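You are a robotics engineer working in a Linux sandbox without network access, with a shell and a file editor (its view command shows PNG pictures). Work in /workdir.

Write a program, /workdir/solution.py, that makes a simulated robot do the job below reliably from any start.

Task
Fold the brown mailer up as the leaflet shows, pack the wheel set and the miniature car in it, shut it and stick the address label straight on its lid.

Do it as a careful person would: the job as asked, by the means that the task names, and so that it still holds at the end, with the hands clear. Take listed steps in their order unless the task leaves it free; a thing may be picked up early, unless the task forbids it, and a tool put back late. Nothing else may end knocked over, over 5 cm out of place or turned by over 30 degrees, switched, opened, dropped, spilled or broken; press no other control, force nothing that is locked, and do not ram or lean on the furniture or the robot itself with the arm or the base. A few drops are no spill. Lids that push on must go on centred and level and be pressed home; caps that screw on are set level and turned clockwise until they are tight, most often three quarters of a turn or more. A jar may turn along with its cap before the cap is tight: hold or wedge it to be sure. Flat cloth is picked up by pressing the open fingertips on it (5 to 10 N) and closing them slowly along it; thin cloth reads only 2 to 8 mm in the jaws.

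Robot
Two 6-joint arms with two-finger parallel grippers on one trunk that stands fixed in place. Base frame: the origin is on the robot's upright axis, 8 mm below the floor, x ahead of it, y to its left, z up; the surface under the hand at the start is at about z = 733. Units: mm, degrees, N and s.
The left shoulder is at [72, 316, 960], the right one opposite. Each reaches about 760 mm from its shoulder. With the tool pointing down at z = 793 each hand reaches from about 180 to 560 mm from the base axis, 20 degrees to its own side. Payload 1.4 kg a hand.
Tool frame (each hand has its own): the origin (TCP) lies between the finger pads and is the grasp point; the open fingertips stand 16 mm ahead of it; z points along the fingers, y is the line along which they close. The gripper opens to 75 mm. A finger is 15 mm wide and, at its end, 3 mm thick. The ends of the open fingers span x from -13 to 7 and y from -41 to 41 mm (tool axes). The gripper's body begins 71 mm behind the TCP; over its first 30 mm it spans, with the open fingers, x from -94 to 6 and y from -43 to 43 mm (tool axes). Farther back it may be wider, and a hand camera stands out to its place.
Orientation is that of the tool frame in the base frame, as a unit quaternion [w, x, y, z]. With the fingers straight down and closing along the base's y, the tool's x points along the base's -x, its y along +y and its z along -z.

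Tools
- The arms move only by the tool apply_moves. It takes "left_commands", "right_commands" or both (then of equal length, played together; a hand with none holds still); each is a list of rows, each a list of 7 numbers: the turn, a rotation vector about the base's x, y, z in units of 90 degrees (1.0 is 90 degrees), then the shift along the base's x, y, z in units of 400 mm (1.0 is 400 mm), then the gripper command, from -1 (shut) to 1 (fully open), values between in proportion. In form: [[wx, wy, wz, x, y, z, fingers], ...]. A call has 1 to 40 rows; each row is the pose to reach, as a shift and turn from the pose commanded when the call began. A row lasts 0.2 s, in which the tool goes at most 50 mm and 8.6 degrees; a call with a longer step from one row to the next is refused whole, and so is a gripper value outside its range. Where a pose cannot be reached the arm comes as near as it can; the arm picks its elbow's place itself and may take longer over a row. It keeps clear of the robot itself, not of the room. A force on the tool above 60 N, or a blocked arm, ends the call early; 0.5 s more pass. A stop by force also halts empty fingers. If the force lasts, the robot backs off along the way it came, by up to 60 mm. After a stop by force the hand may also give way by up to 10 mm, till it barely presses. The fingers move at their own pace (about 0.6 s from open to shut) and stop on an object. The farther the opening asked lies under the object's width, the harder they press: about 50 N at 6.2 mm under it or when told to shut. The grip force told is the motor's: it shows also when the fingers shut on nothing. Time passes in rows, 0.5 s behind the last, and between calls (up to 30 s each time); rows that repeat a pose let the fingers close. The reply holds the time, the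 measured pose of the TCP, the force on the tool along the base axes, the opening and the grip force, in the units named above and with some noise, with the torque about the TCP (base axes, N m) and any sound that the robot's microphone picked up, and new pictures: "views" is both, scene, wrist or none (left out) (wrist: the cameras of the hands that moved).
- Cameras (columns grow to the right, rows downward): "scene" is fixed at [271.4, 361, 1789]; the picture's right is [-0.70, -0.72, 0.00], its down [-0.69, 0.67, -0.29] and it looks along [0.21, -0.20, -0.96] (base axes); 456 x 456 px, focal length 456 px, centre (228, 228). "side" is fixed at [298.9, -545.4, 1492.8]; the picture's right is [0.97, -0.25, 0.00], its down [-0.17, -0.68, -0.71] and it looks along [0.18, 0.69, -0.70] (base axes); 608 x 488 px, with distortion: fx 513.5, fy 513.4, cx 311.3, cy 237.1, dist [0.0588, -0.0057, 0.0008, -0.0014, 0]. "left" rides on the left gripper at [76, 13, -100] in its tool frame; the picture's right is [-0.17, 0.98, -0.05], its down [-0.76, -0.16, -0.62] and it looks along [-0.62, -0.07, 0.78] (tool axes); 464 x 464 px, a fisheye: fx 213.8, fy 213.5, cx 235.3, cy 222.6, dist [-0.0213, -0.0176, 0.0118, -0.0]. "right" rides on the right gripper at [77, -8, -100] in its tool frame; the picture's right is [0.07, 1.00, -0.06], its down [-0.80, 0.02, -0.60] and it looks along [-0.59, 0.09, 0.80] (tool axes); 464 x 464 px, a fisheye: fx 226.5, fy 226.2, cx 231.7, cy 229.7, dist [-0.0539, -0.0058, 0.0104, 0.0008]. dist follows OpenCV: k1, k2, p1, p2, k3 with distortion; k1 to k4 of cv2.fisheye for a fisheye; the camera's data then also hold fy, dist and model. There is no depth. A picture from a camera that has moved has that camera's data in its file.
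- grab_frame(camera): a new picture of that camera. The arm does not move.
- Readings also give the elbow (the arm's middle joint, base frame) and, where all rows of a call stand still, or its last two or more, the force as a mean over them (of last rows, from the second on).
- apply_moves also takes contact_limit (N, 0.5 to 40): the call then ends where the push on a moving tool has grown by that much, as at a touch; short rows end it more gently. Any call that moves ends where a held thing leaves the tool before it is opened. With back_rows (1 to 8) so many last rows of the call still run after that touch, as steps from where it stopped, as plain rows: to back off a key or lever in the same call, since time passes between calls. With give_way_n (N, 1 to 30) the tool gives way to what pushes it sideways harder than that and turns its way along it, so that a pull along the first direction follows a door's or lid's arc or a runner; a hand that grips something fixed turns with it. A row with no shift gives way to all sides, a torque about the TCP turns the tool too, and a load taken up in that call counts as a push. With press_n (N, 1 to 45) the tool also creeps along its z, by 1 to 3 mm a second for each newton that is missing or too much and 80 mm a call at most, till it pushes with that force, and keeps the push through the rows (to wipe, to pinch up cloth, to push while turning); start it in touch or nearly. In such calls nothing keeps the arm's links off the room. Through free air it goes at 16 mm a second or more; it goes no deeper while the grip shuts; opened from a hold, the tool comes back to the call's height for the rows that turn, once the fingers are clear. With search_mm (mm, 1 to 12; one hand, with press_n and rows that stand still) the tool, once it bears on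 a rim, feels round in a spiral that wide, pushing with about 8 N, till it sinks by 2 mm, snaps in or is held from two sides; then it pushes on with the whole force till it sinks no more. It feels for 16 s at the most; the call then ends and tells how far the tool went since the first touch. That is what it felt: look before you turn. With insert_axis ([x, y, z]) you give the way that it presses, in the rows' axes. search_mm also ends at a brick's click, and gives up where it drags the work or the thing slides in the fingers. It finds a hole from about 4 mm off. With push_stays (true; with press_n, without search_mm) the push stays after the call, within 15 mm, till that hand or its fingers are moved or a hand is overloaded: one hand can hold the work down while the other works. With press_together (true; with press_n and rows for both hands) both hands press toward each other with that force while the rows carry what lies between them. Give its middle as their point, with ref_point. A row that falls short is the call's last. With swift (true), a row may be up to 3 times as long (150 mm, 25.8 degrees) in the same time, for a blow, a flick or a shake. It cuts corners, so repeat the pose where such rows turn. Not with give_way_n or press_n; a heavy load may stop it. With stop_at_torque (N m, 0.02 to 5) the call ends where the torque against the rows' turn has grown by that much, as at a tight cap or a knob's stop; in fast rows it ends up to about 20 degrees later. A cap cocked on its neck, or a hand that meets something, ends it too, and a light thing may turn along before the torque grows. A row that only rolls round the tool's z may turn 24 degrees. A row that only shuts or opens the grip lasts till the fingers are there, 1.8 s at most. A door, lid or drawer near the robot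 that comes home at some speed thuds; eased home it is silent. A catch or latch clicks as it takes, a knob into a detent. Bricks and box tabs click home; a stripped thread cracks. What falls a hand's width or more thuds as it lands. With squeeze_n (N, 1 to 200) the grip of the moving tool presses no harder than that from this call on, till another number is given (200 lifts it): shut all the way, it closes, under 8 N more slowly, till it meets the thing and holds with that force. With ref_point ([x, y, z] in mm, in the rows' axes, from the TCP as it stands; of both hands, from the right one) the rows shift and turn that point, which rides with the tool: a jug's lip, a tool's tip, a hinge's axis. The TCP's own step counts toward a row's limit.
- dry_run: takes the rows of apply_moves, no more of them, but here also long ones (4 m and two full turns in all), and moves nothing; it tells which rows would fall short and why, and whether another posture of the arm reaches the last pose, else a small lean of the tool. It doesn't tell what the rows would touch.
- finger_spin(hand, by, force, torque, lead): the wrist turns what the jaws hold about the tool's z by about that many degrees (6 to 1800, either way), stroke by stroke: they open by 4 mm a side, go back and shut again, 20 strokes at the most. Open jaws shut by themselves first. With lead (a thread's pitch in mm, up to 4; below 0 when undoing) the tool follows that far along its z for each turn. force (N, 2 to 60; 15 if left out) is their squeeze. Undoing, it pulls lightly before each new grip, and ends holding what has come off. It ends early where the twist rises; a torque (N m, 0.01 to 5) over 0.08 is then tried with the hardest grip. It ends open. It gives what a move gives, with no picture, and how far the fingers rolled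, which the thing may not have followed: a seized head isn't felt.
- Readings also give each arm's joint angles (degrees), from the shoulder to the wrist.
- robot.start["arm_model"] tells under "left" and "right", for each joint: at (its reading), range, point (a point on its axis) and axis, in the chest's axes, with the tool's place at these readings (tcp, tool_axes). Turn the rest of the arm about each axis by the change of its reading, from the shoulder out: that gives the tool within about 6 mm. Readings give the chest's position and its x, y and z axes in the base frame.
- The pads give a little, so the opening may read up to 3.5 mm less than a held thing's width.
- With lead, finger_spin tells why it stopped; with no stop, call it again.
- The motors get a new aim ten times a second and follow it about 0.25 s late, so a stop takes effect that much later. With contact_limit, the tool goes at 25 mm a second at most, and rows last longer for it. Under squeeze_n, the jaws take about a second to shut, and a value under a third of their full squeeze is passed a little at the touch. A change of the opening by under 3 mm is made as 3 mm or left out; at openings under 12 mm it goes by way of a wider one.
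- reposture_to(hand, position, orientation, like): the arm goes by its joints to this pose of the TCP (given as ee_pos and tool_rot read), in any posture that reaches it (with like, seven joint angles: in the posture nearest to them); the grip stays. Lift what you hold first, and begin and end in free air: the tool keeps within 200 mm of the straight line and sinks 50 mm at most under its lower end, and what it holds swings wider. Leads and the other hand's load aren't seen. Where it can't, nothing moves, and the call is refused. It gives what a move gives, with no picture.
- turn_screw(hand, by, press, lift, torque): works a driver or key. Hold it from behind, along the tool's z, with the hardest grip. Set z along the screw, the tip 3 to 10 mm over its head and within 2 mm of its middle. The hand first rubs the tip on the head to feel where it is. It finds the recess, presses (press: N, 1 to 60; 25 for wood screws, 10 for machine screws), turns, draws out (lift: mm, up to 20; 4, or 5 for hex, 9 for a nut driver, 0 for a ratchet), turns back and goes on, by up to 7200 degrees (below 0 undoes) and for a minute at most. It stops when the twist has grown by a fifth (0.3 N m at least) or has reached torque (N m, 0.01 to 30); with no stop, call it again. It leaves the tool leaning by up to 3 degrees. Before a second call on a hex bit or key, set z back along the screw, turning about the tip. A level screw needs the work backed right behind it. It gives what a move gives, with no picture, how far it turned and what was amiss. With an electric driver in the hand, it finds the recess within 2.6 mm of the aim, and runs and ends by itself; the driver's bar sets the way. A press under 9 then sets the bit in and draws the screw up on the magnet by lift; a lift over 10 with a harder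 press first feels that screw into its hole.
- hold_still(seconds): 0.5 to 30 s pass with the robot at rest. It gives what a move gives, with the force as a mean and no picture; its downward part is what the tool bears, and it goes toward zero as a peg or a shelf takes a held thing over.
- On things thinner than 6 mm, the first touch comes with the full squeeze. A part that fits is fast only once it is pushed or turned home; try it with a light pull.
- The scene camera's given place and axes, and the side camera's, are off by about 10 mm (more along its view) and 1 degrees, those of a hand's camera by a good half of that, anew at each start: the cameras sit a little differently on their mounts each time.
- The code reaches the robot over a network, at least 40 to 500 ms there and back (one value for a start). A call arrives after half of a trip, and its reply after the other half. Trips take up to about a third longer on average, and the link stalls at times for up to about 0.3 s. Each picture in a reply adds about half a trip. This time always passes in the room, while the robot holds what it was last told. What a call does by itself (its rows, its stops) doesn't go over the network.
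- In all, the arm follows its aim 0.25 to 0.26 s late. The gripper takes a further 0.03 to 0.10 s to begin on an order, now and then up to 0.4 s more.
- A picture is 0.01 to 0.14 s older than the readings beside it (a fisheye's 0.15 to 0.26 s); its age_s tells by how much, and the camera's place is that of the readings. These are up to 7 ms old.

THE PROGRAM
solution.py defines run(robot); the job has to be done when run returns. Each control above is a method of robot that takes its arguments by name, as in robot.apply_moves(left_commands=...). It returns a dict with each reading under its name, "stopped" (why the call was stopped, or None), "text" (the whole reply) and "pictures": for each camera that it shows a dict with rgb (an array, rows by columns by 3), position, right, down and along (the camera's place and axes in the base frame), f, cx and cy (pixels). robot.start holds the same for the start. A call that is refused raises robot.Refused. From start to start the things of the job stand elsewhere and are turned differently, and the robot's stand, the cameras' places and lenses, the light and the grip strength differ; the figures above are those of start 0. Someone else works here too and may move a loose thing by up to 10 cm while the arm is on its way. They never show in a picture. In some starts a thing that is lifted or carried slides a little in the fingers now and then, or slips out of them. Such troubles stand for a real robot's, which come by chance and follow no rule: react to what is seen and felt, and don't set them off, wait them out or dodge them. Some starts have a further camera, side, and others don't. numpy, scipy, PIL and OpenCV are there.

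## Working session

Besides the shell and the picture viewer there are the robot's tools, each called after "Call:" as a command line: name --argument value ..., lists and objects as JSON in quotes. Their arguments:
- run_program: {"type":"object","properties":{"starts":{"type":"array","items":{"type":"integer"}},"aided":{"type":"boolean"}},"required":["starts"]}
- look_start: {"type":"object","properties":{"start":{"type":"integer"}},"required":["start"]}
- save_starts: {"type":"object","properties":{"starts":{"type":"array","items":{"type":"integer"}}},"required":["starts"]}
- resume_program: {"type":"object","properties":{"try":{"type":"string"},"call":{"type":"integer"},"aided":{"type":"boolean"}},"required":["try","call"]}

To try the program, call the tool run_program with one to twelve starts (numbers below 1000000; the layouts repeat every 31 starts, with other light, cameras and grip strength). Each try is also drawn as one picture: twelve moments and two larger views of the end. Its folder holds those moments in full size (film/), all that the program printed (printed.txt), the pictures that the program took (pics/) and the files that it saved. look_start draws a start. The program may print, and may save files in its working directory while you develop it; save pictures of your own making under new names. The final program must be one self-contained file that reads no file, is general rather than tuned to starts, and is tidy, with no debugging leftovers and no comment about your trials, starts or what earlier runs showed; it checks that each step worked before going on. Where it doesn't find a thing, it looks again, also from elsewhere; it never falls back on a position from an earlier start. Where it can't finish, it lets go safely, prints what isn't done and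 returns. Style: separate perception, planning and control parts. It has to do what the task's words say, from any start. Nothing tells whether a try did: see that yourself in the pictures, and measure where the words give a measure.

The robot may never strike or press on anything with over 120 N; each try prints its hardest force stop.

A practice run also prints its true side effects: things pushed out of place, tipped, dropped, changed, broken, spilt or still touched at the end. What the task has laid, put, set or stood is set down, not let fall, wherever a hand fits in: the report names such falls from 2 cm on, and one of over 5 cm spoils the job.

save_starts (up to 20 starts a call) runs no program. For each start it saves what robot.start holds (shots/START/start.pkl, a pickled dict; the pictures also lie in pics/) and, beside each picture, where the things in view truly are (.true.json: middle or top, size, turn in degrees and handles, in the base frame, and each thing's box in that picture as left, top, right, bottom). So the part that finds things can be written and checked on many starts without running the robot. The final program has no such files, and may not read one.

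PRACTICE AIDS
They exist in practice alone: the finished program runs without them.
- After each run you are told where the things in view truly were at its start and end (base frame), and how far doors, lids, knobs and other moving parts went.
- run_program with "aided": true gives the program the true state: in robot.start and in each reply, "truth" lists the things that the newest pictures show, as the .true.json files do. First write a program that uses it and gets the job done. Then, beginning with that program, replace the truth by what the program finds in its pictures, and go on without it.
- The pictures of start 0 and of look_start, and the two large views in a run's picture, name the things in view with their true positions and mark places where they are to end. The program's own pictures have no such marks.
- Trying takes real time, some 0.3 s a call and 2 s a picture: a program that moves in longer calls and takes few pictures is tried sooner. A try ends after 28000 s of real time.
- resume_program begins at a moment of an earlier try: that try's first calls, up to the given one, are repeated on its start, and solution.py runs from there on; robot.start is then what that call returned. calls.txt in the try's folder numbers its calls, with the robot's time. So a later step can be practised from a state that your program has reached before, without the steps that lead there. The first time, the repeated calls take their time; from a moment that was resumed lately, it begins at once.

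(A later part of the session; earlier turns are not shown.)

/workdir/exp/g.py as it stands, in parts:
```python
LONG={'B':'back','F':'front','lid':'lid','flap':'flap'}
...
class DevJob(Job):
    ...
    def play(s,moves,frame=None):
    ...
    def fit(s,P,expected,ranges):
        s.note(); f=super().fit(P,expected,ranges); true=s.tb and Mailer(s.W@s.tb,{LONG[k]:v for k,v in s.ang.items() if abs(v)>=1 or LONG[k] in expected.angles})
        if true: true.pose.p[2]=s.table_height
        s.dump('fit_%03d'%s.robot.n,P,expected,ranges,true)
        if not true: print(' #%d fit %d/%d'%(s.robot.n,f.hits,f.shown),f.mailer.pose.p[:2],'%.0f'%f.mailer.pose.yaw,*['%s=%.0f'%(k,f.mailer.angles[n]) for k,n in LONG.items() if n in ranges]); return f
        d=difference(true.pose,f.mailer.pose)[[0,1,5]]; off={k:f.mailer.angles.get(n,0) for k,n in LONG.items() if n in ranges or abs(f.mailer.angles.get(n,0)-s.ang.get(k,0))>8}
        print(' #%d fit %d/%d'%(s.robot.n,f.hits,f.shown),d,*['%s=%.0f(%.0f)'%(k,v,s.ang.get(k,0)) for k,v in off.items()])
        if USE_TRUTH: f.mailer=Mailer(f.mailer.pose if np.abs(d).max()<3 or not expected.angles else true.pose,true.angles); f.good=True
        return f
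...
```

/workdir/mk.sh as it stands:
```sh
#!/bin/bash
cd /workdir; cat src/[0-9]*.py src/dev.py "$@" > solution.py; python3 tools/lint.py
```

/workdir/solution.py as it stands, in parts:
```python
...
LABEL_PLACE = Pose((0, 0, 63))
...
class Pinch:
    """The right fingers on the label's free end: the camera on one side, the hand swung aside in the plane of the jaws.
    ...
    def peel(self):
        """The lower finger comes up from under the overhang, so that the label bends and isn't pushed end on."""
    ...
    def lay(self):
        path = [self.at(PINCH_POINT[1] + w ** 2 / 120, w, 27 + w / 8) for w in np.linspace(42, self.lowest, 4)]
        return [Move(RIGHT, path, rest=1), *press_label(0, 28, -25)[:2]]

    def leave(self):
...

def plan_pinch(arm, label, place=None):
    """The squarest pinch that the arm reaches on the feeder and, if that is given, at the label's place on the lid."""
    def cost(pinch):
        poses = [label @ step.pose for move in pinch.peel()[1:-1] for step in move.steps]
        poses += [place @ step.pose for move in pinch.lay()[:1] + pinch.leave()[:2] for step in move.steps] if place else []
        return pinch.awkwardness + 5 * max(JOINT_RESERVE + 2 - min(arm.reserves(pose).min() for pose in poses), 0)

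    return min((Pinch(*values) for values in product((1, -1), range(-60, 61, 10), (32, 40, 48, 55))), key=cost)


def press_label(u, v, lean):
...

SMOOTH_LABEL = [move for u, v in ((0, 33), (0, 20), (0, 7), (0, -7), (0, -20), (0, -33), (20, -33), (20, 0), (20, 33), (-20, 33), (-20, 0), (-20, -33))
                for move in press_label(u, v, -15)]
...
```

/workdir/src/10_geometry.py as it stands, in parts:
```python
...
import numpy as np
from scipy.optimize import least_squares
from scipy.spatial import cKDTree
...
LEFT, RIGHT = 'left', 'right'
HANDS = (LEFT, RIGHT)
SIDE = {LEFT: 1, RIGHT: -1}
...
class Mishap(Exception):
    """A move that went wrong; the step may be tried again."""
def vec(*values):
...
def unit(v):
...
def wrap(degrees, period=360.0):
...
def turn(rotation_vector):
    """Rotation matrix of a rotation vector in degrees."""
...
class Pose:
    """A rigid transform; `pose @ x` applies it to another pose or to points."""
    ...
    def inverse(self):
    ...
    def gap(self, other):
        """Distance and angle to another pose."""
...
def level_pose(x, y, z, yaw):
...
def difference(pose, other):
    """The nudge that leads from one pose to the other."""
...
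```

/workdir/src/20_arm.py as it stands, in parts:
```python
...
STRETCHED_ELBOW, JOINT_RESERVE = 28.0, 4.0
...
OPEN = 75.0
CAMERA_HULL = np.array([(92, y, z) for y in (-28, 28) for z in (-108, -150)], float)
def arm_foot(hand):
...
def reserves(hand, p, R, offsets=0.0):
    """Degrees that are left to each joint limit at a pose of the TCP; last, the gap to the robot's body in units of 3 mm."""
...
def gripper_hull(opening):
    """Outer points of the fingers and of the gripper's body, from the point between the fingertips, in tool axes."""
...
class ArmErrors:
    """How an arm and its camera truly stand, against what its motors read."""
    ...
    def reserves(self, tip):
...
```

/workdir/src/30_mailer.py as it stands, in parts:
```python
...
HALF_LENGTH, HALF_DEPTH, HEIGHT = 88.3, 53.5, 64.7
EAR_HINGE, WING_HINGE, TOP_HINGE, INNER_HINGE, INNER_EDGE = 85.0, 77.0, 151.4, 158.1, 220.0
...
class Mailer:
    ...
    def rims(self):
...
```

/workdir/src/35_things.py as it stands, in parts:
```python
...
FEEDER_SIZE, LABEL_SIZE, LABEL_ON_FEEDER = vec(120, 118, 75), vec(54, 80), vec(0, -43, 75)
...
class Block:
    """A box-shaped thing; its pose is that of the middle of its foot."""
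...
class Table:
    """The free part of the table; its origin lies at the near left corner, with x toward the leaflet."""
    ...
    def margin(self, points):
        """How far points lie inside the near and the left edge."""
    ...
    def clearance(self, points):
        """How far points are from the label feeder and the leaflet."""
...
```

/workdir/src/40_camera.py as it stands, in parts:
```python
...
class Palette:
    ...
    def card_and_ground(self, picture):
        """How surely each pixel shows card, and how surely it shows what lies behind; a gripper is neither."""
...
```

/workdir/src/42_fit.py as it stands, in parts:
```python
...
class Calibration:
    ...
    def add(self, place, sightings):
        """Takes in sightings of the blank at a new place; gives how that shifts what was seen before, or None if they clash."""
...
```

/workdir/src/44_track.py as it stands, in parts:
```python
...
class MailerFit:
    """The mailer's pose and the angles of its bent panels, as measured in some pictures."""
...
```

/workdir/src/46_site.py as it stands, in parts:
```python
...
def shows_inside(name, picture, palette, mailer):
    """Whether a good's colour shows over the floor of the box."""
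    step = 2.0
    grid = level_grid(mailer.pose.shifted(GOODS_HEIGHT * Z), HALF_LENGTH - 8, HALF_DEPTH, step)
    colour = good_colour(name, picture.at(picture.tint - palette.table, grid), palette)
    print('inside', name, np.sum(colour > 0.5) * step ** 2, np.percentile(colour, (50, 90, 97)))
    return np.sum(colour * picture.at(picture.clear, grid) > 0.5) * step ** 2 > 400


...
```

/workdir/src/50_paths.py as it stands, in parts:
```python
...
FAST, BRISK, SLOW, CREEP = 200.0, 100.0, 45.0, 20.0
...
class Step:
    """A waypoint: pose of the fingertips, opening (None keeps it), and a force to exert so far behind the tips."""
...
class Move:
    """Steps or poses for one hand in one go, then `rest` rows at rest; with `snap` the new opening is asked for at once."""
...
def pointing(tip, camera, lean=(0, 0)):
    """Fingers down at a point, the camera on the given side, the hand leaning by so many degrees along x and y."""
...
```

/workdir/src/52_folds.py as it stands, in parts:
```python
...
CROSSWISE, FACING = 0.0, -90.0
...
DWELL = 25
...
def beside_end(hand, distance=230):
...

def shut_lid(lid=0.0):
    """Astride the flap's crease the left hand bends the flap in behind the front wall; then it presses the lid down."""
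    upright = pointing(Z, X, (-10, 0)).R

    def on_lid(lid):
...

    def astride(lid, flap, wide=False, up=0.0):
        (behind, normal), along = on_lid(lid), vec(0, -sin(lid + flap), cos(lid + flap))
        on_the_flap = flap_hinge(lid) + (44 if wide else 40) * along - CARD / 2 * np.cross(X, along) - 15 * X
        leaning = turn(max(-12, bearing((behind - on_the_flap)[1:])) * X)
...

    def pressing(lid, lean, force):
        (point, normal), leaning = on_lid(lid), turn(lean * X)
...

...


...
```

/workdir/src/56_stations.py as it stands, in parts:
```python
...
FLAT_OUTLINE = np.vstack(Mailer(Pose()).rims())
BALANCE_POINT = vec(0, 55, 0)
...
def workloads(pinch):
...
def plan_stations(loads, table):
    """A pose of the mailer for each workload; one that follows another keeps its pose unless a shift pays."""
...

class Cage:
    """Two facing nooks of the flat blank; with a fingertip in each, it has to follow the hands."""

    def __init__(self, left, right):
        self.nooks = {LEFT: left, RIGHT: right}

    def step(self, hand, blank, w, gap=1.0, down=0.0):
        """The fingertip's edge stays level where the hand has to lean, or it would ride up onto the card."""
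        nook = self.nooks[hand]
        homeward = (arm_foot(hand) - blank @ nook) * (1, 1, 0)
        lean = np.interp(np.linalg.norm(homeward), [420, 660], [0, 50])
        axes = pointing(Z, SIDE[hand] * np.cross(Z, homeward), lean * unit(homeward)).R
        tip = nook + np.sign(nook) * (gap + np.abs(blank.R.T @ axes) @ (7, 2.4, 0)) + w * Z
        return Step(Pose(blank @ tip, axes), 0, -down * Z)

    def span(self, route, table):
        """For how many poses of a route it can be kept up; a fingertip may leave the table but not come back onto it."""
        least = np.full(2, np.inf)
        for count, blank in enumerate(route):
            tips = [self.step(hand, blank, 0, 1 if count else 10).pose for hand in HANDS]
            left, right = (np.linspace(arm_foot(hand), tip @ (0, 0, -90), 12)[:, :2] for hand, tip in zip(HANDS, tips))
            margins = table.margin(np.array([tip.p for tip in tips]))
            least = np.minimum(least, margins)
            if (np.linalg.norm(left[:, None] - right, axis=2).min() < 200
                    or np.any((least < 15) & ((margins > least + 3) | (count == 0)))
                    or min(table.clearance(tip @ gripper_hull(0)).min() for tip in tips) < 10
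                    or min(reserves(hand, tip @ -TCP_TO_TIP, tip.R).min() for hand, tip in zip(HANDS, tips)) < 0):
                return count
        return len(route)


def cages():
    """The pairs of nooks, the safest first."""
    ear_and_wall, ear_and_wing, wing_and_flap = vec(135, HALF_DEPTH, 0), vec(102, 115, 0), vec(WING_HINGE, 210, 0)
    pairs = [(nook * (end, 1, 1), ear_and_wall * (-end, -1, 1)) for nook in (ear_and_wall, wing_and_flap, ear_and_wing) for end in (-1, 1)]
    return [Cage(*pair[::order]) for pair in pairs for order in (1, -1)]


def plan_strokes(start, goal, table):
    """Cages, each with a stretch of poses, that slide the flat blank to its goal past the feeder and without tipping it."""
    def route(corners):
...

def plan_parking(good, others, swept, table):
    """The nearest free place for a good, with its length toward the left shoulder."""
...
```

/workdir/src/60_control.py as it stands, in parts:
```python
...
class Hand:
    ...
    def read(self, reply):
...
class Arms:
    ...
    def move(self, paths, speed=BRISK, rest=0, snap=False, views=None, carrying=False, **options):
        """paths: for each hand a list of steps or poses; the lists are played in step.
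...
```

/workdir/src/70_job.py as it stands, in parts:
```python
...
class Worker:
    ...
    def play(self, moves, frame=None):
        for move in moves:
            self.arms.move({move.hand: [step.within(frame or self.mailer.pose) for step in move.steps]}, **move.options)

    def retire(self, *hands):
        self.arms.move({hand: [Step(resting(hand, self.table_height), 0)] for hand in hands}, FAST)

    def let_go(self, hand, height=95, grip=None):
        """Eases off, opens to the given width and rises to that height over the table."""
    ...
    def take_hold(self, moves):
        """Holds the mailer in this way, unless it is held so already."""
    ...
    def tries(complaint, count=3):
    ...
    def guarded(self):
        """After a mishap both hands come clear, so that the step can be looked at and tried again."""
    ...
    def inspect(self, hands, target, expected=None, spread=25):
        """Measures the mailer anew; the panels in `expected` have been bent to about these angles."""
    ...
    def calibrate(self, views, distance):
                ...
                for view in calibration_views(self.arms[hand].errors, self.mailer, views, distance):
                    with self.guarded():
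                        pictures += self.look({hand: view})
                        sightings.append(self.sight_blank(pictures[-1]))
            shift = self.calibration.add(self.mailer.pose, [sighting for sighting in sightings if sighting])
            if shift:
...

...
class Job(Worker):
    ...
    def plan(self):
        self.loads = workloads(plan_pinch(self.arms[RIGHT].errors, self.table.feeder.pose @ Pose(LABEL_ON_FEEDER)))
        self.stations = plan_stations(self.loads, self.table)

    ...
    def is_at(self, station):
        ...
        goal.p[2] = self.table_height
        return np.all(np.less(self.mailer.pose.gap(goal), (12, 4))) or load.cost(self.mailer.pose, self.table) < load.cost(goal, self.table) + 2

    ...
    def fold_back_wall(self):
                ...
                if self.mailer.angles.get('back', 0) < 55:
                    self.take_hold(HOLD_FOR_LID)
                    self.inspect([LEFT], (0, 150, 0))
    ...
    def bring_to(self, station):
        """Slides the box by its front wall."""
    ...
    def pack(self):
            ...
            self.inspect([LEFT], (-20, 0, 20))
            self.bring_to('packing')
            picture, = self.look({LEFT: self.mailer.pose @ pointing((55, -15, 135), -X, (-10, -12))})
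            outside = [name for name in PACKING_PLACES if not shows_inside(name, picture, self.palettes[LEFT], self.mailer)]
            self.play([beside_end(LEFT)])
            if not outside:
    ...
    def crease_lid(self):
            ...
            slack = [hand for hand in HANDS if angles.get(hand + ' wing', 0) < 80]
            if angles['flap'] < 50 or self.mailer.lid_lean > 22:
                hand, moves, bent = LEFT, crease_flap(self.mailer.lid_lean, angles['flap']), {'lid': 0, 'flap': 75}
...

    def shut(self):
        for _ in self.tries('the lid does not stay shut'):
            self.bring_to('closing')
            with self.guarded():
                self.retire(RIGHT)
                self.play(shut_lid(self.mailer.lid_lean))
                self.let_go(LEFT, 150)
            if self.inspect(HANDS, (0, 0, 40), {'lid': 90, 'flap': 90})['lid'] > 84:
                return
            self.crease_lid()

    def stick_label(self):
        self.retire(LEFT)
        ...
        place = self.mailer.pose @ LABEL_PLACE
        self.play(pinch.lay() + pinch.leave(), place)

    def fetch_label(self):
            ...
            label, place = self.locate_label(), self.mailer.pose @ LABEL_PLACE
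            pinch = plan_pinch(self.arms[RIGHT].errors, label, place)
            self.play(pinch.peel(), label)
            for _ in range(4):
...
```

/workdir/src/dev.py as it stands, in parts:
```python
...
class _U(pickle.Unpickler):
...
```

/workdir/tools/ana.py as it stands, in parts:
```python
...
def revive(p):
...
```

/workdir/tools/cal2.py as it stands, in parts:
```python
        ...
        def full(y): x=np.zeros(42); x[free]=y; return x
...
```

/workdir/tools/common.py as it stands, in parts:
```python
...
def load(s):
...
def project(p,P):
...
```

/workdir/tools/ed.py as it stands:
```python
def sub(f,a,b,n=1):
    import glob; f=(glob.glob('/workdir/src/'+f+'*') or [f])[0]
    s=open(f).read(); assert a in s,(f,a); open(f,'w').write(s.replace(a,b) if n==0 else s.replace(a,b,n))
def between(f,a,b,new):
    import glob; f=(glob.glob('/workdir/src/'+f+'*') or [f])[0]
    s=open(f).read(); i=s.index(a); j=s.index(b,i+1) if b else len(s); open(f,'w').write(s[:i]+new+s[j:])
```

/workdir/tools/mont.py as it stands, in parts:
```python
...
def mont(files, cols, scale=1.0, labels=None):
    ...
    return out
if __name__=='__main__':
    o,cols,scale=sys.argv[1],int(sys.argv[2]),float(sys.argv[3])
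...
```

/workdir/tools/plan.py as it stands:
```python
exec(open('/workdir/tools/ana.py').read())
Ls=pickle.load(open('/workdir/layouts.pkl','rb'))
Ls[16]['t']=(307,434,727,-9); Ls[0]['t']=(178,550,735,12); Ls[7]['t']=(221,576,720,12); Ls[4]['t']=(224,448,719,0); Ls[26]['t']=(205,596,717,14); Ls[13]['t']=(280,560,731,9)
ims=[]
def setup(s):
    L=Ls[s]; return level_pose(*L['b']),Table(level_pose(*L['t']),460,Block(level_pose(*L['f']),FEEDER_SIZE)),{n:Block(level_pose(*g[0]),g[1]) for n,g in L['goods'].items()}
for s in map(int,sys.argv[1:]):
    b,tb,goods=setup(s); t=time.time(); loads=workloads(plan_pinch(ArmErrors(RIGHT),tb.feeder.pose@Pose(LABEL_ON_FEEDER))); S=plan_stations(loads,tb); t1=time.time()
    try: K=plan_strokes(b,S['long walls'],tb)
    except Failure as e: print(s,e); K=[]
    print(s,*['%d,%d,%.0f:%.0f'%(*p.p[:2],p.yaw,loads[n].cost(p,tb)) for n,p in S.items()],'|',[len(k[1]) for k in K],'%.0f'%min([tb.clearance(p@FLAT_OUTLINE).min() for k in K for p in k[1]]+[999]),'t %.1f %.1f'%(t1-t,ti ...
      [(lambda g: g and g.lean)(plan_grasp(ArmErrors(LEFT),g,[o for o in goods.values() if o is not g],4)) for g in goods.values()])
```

View /tmp/m.png

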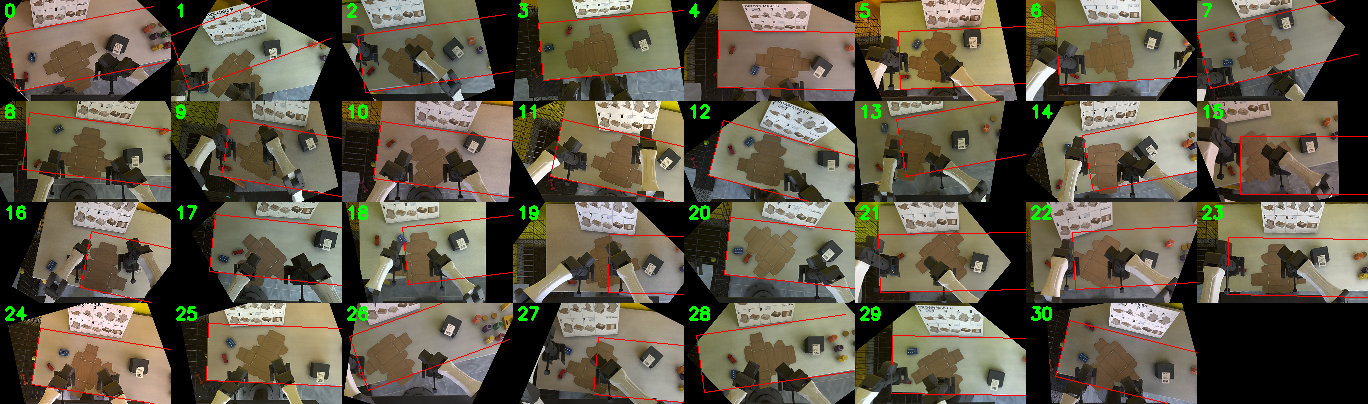

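```bash
cd /workdir && cat > /tmp/e.py <<'E'
exec(open('tools/ed.py').read())
sub('10_','from scipy.optimize','from scipy.ndimage import minimum_filter\nfrom scipy.optimize')
between('56_','class Cage:','def plan_parking','''class Cage:
    """Two facing nooks of the flat blank; with a fingertip in each, it has to follow the hands."""

    def __init__(self, left, right, risk):
        self.nooks, self.risk = {LEFT: left, RIGHT: right}, risk

    @staticmethod
    def stance(hand, tips):
        """For fingertips at these places: the way to the shoulder, the camera's side, and the lean that the reach asks for."""
        homeward = (arm_foot(hand) - tips) * (1, 1, 0)
        return unit(homeward), SIDE[hand] * np.cross(unit(homeward), Z), np.interp(np.linalg.norm(homeward, axis=-1), [420, 660], [0, 50])

    def step(self, hand, blank, w, gap=1.0, down=0.0):
        """The fingertip's edge stays level where the hand leans, or it would ride up onto the card."""
        nook = self.nooks[hand]
        homeward, outward, lean = self.stance(hand, blank @ nook)
        axes = pointing(Z, outward, lean * homeward).R
        tip = nook + np.sign(nook) * (gap + np.abs(blank.R.T @ axes) @ (7, 2.4, 0)) + w * Z
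        return Step(Pose(blank @ tip, axes), 0, -down * Z)

    def tolls(self, placed, table):
        """By how much the hands lack reach, room or table under them, for each pose of the blank."""
        lacks, arms = [], []
        for hand, nook in self.nooks.items():
            tips = placed(nook + 12 * np.sign(nook))
            homeward, outward, lean = self.stance(hand, tips)
            reach = np.linalg.norm((tips - arm_foot(hand))[..., :2], axis=-1)
            lacks += [(reach - 560) / 20, reach - 640, 240 - reach, 245 - tips[..., 0], 24 - table.margin(tips), 35 - table.clearance(tips),
                      35 - table.clearance(tips + lean[..., None] * (2 * homeward + 1.5 * outward))]
            arms.append([tips + share * (arm_foot(hand) - tips) * (1, 1, 0) for share in (0, 0.2, 0.4)])
        lacks.append((235 - np.min([np.linalg.norm(left - right, axis=-1) for left, right in product(*arms)], axis=0)) / 2)
        return self.risk + toll(lacks)


def toll(lacks):
    return sum(np.maximum(lack / 5, 0) ** 2 for lack in lacks)


def cages():
    ear_and_wall, ear_and_wing, wing_and_flap = vec(135, HALF_DEPTH, 0), vec(102, 115, 0), vec(WING_HINGE, 210, 0)
    return [Cage(*(nook * (end, 1, 1), ear_and_wall * (-end, -1, 1))[::order], risk)
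            for nook, risk in ((ear_and_wall, 0), (wing_and_flap, 1), (ear_and_wing, 1)) for end in (-1, 1) for order in (1, -1)]


def plan_strokes(start, goal, table):
    """Cages, each with a stretch of poses, that slide the flat blank to its goal past the feeder and without tipping it."""
    new_grip, all_cages = 12.0, cages()
    dx, dy, turned = np.meshgrid(np.arange(-200, 241, 20), np.arange(-320, 341, 20), np.arange(0, 360, 6), indexing='ij')
    x, y, yaw = goal.p[0] + dx, goal.p[1] + dy, goal.yaw + turned

    def placed(point):
        spots = x + 1j * y + np.exp(1j * np.radians(yaw)) * complex(*point[:2])
        return np.stack([spots.real, spots.imag, np.full(x.shape, start.p[2])], axis=-1)

    room = np.min([table.clearance(placed(point)) for point in FLAT_OUTLINE if np.hypot(*point[:2]) > 110], axis=0)
    tolls = 1 + np.hypot(dx, dy) / 300 + toll([20 - room, 60 - table.margin(placed(BALANCE_POINT))])
    tolls = np.array([tolls + cage.tolls(placed, table) for cage in all_cages])
    to_go = np.where((dx == 0) & (dy == 0) & (turned == 0), 0 * tolls, np.inf)
    for _ in range(90):
        to_go = np.minimum(to_go, tolls + minimum_filter(np.minimum(to_go, to_go.min(axis=0) + tolls + new_grip), (1, 3, 3, 3),
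                                                         mode=3 * ['nearest'] + ['wrap']))
    cell = np.unravel_index(np.argmin(np.hypot(x - start.p[0], y - start.p[1]) + np.abs(wrap(yaw - start.yaw))), x.shape)
    strokes, pose = [], start
    while to_go[:, *cell].min() > 0:
        cage, poses = np.argmin(to_go[:, *cell]), [pose]
        onward = np.minimum(to_go[cage], to_go.min(axis=0) + tolls[cage] + new_grip)
        while 0 < onward[cell] == to_go[cage][cell]:
            near = np.ravel_multi_index(np.add(cell, list(product((0, -1, 1), repeat=3))).T, x.shape, ('clip', 'clip', 'wrap'))
            cell = np.unravel_index(near[np.argmin(onward.flat[near])], x.shape)
            pose = level_pose(x[cell], y[cell], start.p[2], yaw[cell])
            poses.append(pose)
        strokes.append((all_cages[cage], poses))
    return strokes


''')
sub('70_',"np.less(self.mailer.pose.gap(goal), (12, 4))","np.less(self.mailer.pose.gap(goal), (15, 4))")
between('54_','def plan_pinch','    return min((Pinch','''def plan_pinch(arm, label, places):
    """The squarest pinch that the arm reaches on the feeder and at one of the places where the label may have to go."""
    def lack(moves, frame):
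        return max(JOINT_RESERVE + 2 - min(arm.reserves(frame @ step.pose).min() for move in moves for step in move.steps), 0)

    def cost(pinch):
        return pinch.awkwardness + 5 * (lack(pinch.peel()[1:-1], label) + min(lack(pinch.lay() + pinch.leave()[:2], place) for place in places))

''')
sub('54_',"return [Move(RIGHT, path, rest=1), *press_label(0, 28, -25)[:2]]","return [Move(RIGHT, path, rest=1)]")
sub('54_',"SMOOTH_LABEL =","PIN_LABEL = press_label(0, 28, -25)[:2]\nSMOOTH_LABEL =")
sub('56_',"pinch.lay() + pinch","pinch.lay() + PIN_LABEL + pinch")
sub('70_',"pinch.lay() + pinch","pinch.lay() + PIN_LABEL + pinch")
sub('70_',"label, place)\n            self.play(pinch.peel","label, [place])\n            self.play(pinch.peel")
sub('70_',"        self.loads = workloads(plan_pinch(self.arms[RIGHT].errors, self.table.feeder.pose @ Pose(LABEL_ON_FEEDER)))","""        places = [level_pose(x, y, self.table_height, yaw) @ LABEL_PLACE for x, y, yaw in ((430, 80, FACING), (460, 140, FACING + 10))]
        self.loads = workloads(plan_pinch(self.arms[RIGHT].errors, self.table.feeder.pose @ Pose(LABEL_ON_FEEDER), places))""")
open('tools/plan.py','w').write('''exec(open('/workdir/tools/ana.py').read())
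Ls=pickle.load(open('/workdir/layouts.pkl','rb'))
for s,t in {16:(307,434,727,-9),0:(178,550,735,12),7:(221,576,720,12),4:(224,448,719,0),26:(205,596,717,14),13:(280,560,731,9),1:(130,600,725,13),15:(230,620,725,10),23:(215,540,725,-1),18:(290,520,725,2),19:(215,450,725,-2)}.items(): Ls[s]['t']=t
old=Pinch.__init__
def ini(s,*a): old(s,*a); s.a=a
Pinch.__init__=ini
def setup(s):
    L=Ls[s]; goods={n:Block(level_pose(*g[0]),g[1]) for n,g in L['goods'].items()}; T=level_pose(*L['t']); T.p[2]=L['b'][2]
    T=T@Pose((0,max(0,*[(T.inverse()@g.pose.p)[1]+70 for g in goods.values()]),0))
    return level_pose(*L['b']),Table(T,465,Block(level_pose(*L['f']),FEEDER_SIZE)),goods
for s in map(int,sys.argv[1:]):
    b,tb,goods=setup(s); t=time.time(); pin=plan_pinch(ArmErrors(RIGHT),tb.feeder.pose@Pose(LABEL_ON_FEEDER),[level_pose(x, y, b.p[2], yaw) @ LABEL_PLACE for x, y, yaw in ((430, 80, FACING), (460, 140, FACING + 10))]); loads=workloads(pin); S=plan_stations(loads,tb); t1=time.time()
    K=plan_strokes(b,S['long walls'],tb); tips=[(h,c.step(h,p,0).pose) for c,r in K for p in r for h in HANDS]
    print(s,pin.a,*['%.0f'%(loads[n].cost(p,tb)) for n,p in S.items()],'|',[(len(k[1]),int(max(abs(n[1]) for n in k[0].nooks.values()))) for k in K],'room %.0f'%min([tb.clearance(p@FLAT_OUTLINE).min() for k in K for p in k[1]]),
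      'res %.0f mar %.0f clr %.0f'%(min(ArmErrors(h).reserves(p).min() for h,p in tips),min(tb.margin(p.p) for h,p in tips),min(tb.clearance(p@np.vstack([gripper_hull(0),CAMERA_HULL])).min() for h,p in tips)),'%.0fs'%(time.time()-t1))
''')
E
python3 /tmp/e.py && ./mk.sh exp/g.py; export OMP_NUM_THREADS=1; (python3 tools/plan.py $(seq 0 15) > /tmp/p1 &  python3 tools/plan.py $(seq 16 30) > /tmp/p2; wait; cat /tmp/p1 /tmp/p2 )
```

```text
0 (1, 0, 32) 2 2 13 6 2 | [(17, 53), (4, 210)] room 39 res 18 mar 29 clr 22 3s
1 (1, 0, 32) 26 0 7 3 2 | [(11, 53), (12, 53)] room 56 res -6 mar 3 clr 47 2s
2 (-1, -20, 32) 2 0 14 5 6 | [(23, 53)] room 34 res -2 mar 5 clr 34 3s
3 (1, 0, 32) 1 0 0 2 2 | [(5, 210)] room 59 res 21 mar -3 clr 59 3s
4 (1, 0, 32) 1 0 0 0 1 | [(13, 53)] room -1 res 12 mar 67 clr 35 4s
5 (1, 0, 32) 5 0 2 2 1 | [(20, 53)] room 20 res -2 mar 26 clr 39 4s
6 (1, 0, 32) 1 0 0 2 2 | [(5, 53)] room 10 res 12 mar 16 clr 102 4s
7 (1, 0, 32) 1 0 0 0 1 | [(14, 210)] room 17 res 23 mar 12 clr 92 3s
8 (1, -10, 32) 1 1 1 0 1 | [(17, 53), (5, 53)] room 56 res 12 mar -17 clr 62 3s
9 (1, 10, 32) 1 0 2 1 2 | [(20, 53), (3, 53)] room 38 res 12 mar 23 clr 97 4s
10 (1, 0, 32) 1 0 0 1 1 | [(12, 53)] room 39 res 4 mar 14 clr 49 3s
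11 (1, 0, 32) 1 0 1 0 1 | [(9, 53), (13, 53)] room 25 res 4 mar 15 clr 67 3s
12 (1, 0, 32) 1 1 2 2 2 | [(20, 53)] room 20 res 4 mar 53 clr 63 3s
13 (1, 0, 32) 29 3 19 8 4 | [(17, 210), (7, 210)] room 47 res 29 mar 8 clr 3 3s
14 (-1, -20, 32) 2 0 4 5 6 | [(15, 53)] room 11 res 11 mar 54 clr 16 4s
15 (1, 0, 32) 15 3 15 7 2 | [(11, 210)] room 70 res 27 mar 19 clr 29 3s
16 (-1, -20, 32) 1 0 1 0 5 | [(11, 53), (11, 53)] room 8 res 4 mar 24 clr 33 3s
17 (1, 0, 32) 2 0 0 0 2 | [(7, 53)] room 120 res 19 mar -18 clr 167 2s
18 (1, 0, 32) 1 1 3 2 2 | [(17, 210)] room 64 res 23 mar 2 clr 57 3s
19 (1, 10, 32) 1 0 0 0 2 | [(15, 53)] room 8 res 4 mar 67 clr 33 3s
20 (1, 0, 32) 1 0 0 0 3 | [(7, 53), (5, 53)] room 65 res 12 mar -11 clr 82 4s
21 (1, 0, 32) 2 0 3 1 3 | [(13, 53), (9, 53)] room -51 res 11 mar 76 clr 14 3s
22 (1, 0, 32) 2 0 3 1 2 | [(22, 53)] room 20 res -3 mar 9 clr 33 4s
23 (1, 10, 40) 1 0 5 4 1 | [(17, 53)] room 19 res -6 mar 34 clr 31 3s
24 (1, 0, 48) 1 0 0 3 3 | [(19, 53), (8, 53)] room 31 res 4 mar 42 clr 96 3s
25 (1, 10, 55) 1 0 0 0 1 | [(20, 53), (4, 53)] room 35 res 12 mar 4 clr 142 4s
26 (1, 0, 32) 4 1 3 2 1 | [(12, 53), (14, 210), (5, 210)] room 54 res 31 mar 28 clr 31 4s
27 (1, 0, 32) 1 0 0 0 2 | [(21, 53)] room 21 res -9 mar 44 clr 77 3s
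28 (1, 0, 32) 1 0 1 1 1 | [(18, 53), (14, 53)] room 23 res 4 mar -13 clr 46 3s
29 (-1, -60, 32) 1 0 0 2 1 | [(19, 53)] room 19 res 12 mar 92 clr 87 3s
30 (1, 0, 55) 1 0 0 2 1 | [(7, 53)] room 58 res 12 mar 82 clr 76 4s
```

```bash
cd /workdir && cat > /tmp/e.py <<'E'
exec(open('tools/ed.py').read())
sub('56_',"    to_go = np.where((dx == 0) & (dy == 0) & (turned == 0), 0 * tolls, np.inf)","    there = (dx == 0) & (dy == 0) & (turned == 0)\n    to_go = np.where(there, tolls, np.inf)")
sub('56_',"while to_go[:, *cell].min() > 0:","while not there[cell]:")
sub('56_',"np.argmin(to_go[:, *cell])","np.argmin([costs[cell] for costs in to_go])")
sub('56_',"while 0 < onward[cell] == to_go[cage][cell]:","while onward[cell] == to_go[cage][cell] and not there[cell]:")
sub('46_',"> 0.5) * step ** 2 > 400","> 0.8) * step ** 2 > 300")
sub('46_',"np.sum(colour > 0.5) * step ** 2,","np.sum(colour > 0.8) * step ** 2,")
sub('52_',"(44 if wide else 40)","(36 if wide else 31)")
between('52_','    def pressing(lid, lean, force):','HOLD_FOR_LID','''    def pressing(lid, lean, force, span=OPEN):
        (point, normal), leaning = on_lid(lid), turn(lean * X)
        return Step(Pose(point - leaning[:, 1] * span / 2, leaning @ upright), span, -force * normal)

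    tuck = [(start + 6, 95)] + [angles for angles in ((20, 105), (30, 113), (40, 118), (50, 120), (58, 118), (66, 110), (73, 101))
                                if angles[0] > start + 6]
    return [Move(LEFT, [Step(pointing((-170, -20, 230), X, (-30, 0)), OPEN), astride(start, 72, True, 25)], FAST),
            Move(LEFT, [astride(start + 3, 85, True)]), *[Move(LEFT, [astride(*angles)], rest=1) for angles in tuck],
            Move(LEFT, [pressing(75, 12, 3.5, 58), pressing(78, 3, 4)], rest=2),
            Move(LEFT, [pressing(85, 5, 5), pressing(90, 10, 6)], CREEP, rest=3),
            Move(LEFT, [pressing(90, 10, 20)], rest=DWELL), Move(LEFT, [pressing(90, 10, 0), pressing(70, 10, 0)])]


''')
sub('52_',"def shut_lid(lid=0.0):","def shut_lid(start=0.0):")
sub('70_',"""for step in move.steps]}, **move.options)
""","""for step in move.steps]}, **move.options)
            if self.arms[move.hand].tip.gap(self.arms[move.hand].aim)[0] > 25:
                raise Mishap('the %s hand did not get to its place' % move.hand)
""")
between('70_','    def shut(self):','    def stick_label','''    def shut(self):
        self.bring_to('closing')
        for _ in self.tries('the lid does not stay shut', 4):
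            with self.guarded():
                self.retire(RIGHT)
                self.play(shut_lid(self.mailer.lid_lean))
                self.let_go(LEFT, 150)
            if self.inspect(HANDS, (0, 0, 40), {'lid': 90, 'flap': 90})['lid'] > 84:
                return

''')
sub('70_',"if angles['flap'] < 50 or self.mailer.lid_lean > 22:","if angles['flap'] < 50:")
sub('70_',"""            with self.guarded():
                self.play([beside_end(hand)])
                self.take_hold(HOLD_BY_FRONT""","""            self.bring_to('packing')
            with self.guarded():
                self.play([beside_end(hand)])
                self.take_hold(HOLD_BY_FRONT""")
E
python3 /tmp/e.py && ./mk.sh exp/g.py; cat > tools/tfit.py <<'E'
exec(open('/workdir/tools/ana.py').read())
def loadfit(f):
    P,pal,exp,rng,true=_U(open(f,'rb')).load(); return [revive(p) for p in P],pal,exp,rng,true
def draw(p,ms,scale=1.6,im=None):
    im=cv2.resize((p.rgb[...,::-1]*1.3 if im is None else im).clip(0,255).astype(np.uint8),None,fx=scale,fy=scale,interpolation=cv2.INTER_CUBIC)
    for m,c in ms:
        for r in m.rims(): cv2.polylines(im,[((p.project(r)+.5)*scale*16).astype(np.int32)],True,c,1,cv2.LINE_AA,4)
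    q=(p.project(np.vstack(ms[0][0].rims()))*scale).astype(int); a=np.maximum(q.min(0)-25,0); b=q.max(0)+25
    return im[a[1]:b[1],a[0]:b[0]]
def one(f):
    P,pal,exp,rng,true=loadfit(f)
    if not true or true.pose.gap(exp.pose)[0]>150: return None
    t=time.time(); F=MailerFit(P,pal,exp,rng); d=difference(true.pose,F.mailer.pose)[[0,1,5]]
    e={k:(F.mailer.angles[n],true.angles[n]) for k,n in LONG.items() if n in F.mailer.angles and n in true.angles}
    bad=['%s=%.0f(%.0f)'%(k,*v) for k,v in e.items() if abs(v[0]-v[1])>(5 if k in ('B','F','lid') else 12 if k[1:] in 'T I be fe' else 7)]
    return f[5:-4].replace('start','').replace('/fit',''),F.good,F.hits,F.shown,d,bad,time.time()-t
if __name__=='__main__':
  if sys.argv[1]=='show':
    ims=[]
    for a in sys.argv[2:]:
        r,s,n=a.split('_'); P,pal,exp,rng,true=loadfit(f'runs/{r}_start{s}/fit_{n}.pkl'); F=MailerFit(P,pal,exp,rng)
        for p in P:
            c,g=pal[p.hand].card_and_ground(p); ims+=[draw(p,[(F.mailer,(0,255,0))],1.2),draw(p,[(true,(0,0,255))],1.2,np.dstack([g*200,g*200+c*120,g*200+c*120]))]
    cv2.imwrite('/tmp/m.png',mont(ims,4))
  else:
    import multiprocessing as mp; cv2.setNumThreads(1)
    R=[r for r in mp.Pool(2).map(one,sorted(f for a in sys.argv[1:] for f in glob.glob(f'runs/{a}*/fit_*.pkl'))) if r]
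    for n,g,h,s,d,bad,t in R:
        if bad or not g or np.abs(d).max()>3.5: print(n,'' if g else 'BAD','%d/%d'%(h,s),d,*bad)
    print(len(R),'rms',np.sqrt(np.mean([r[4]**2 for r in R],0)),'t %.1f'%np.mean([r[-1] for r in R]),'ratio',np.percentile([100*r[2]/max(r[3],1) for r in R],(0,5,50)))
E
export OMP_NUM_THREADS=1; rm runs/074_start7/fit_4[3-9]*; python3 tools/tfit.py 06 07
```

```text
065_4_119  198/315 [ 1.   0.5 -0.3] flap=13(-14)
065_4_132  194/233 [-0.8 -1.8  0.1] F=103(85)
065_4_158  153/237 [ 0.1  0.9 -0.1] lT=13(1)
065_4_180  154/242 [ 0.4  0.6 -0.3] lT=18(1) lI=30(62)
067_4_178  150/231 [-0.3 -0.3 -0.1] F=84(75)
067_4_190 BAD 143/245 [ 0.8  0.3 -0.2] F=76(86)
067_4_205  142/223 [-0.2  0.5 -0.4] lT=95(69) lI=94(109)
067_4_213 BAD 105/190 [ 0.7 -4.4  1.6] lO=92(-0) lT=69(8) lI=109(82)
067_4_236  146/225 [ 1.8 -0.1 -0.2] B=75(70)
067_4_252 BAD 74/228 [83.7 -2.8  1.2] B=70(88) rfe=101(86) rO=43(0) rT=97(0) rI=96(16)
068_4_190  157/255 [ 0.7  0.3 -0.1] F=76(86)
068_4_207 BAD 7/223 [-14.3  24.   42. ] lO=92(52) lT=88(35) lI=90(70)
069_4_190  148/246 [ 0.7  0.4 -0.1] F=76(86)
071_4_190 BAD 133/243 [ 0.4  0.6 -0.1] F=76(86)
071_4_287  162/252 [0.4 0.3 0.5] rT=36(70) rI=69(107)
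071_4_304  201/237 [-0.   0.7  0.3] B=83(89)
072_4_255  202/228 [ 0.8 -0.3 -0.2] B=84(89)
073_4_393  189/219 [-4.  -1.9 -0. ]
074_7_163  328/429 [ 0.8 -0.5  0. ] B=81(87)
074_7_191  169/252 [ 1.2 -0.3  0.3] F=85(78) lbe=61(100)
074_7_203  219/288 [1.6 1.2 0.3] F=80(88)
074_7_292  403/563 [ 1.4 -0.9  0.1] B=84(89) lid=21(-1) flap=23(-16)
074_7_381  372/479 [ 1.8 -0.8  0.4] flap=83(75)
97 rms [8.7 2.6 4.3] t 0.1 ratio [ 3.1 59.8 76.8]
```

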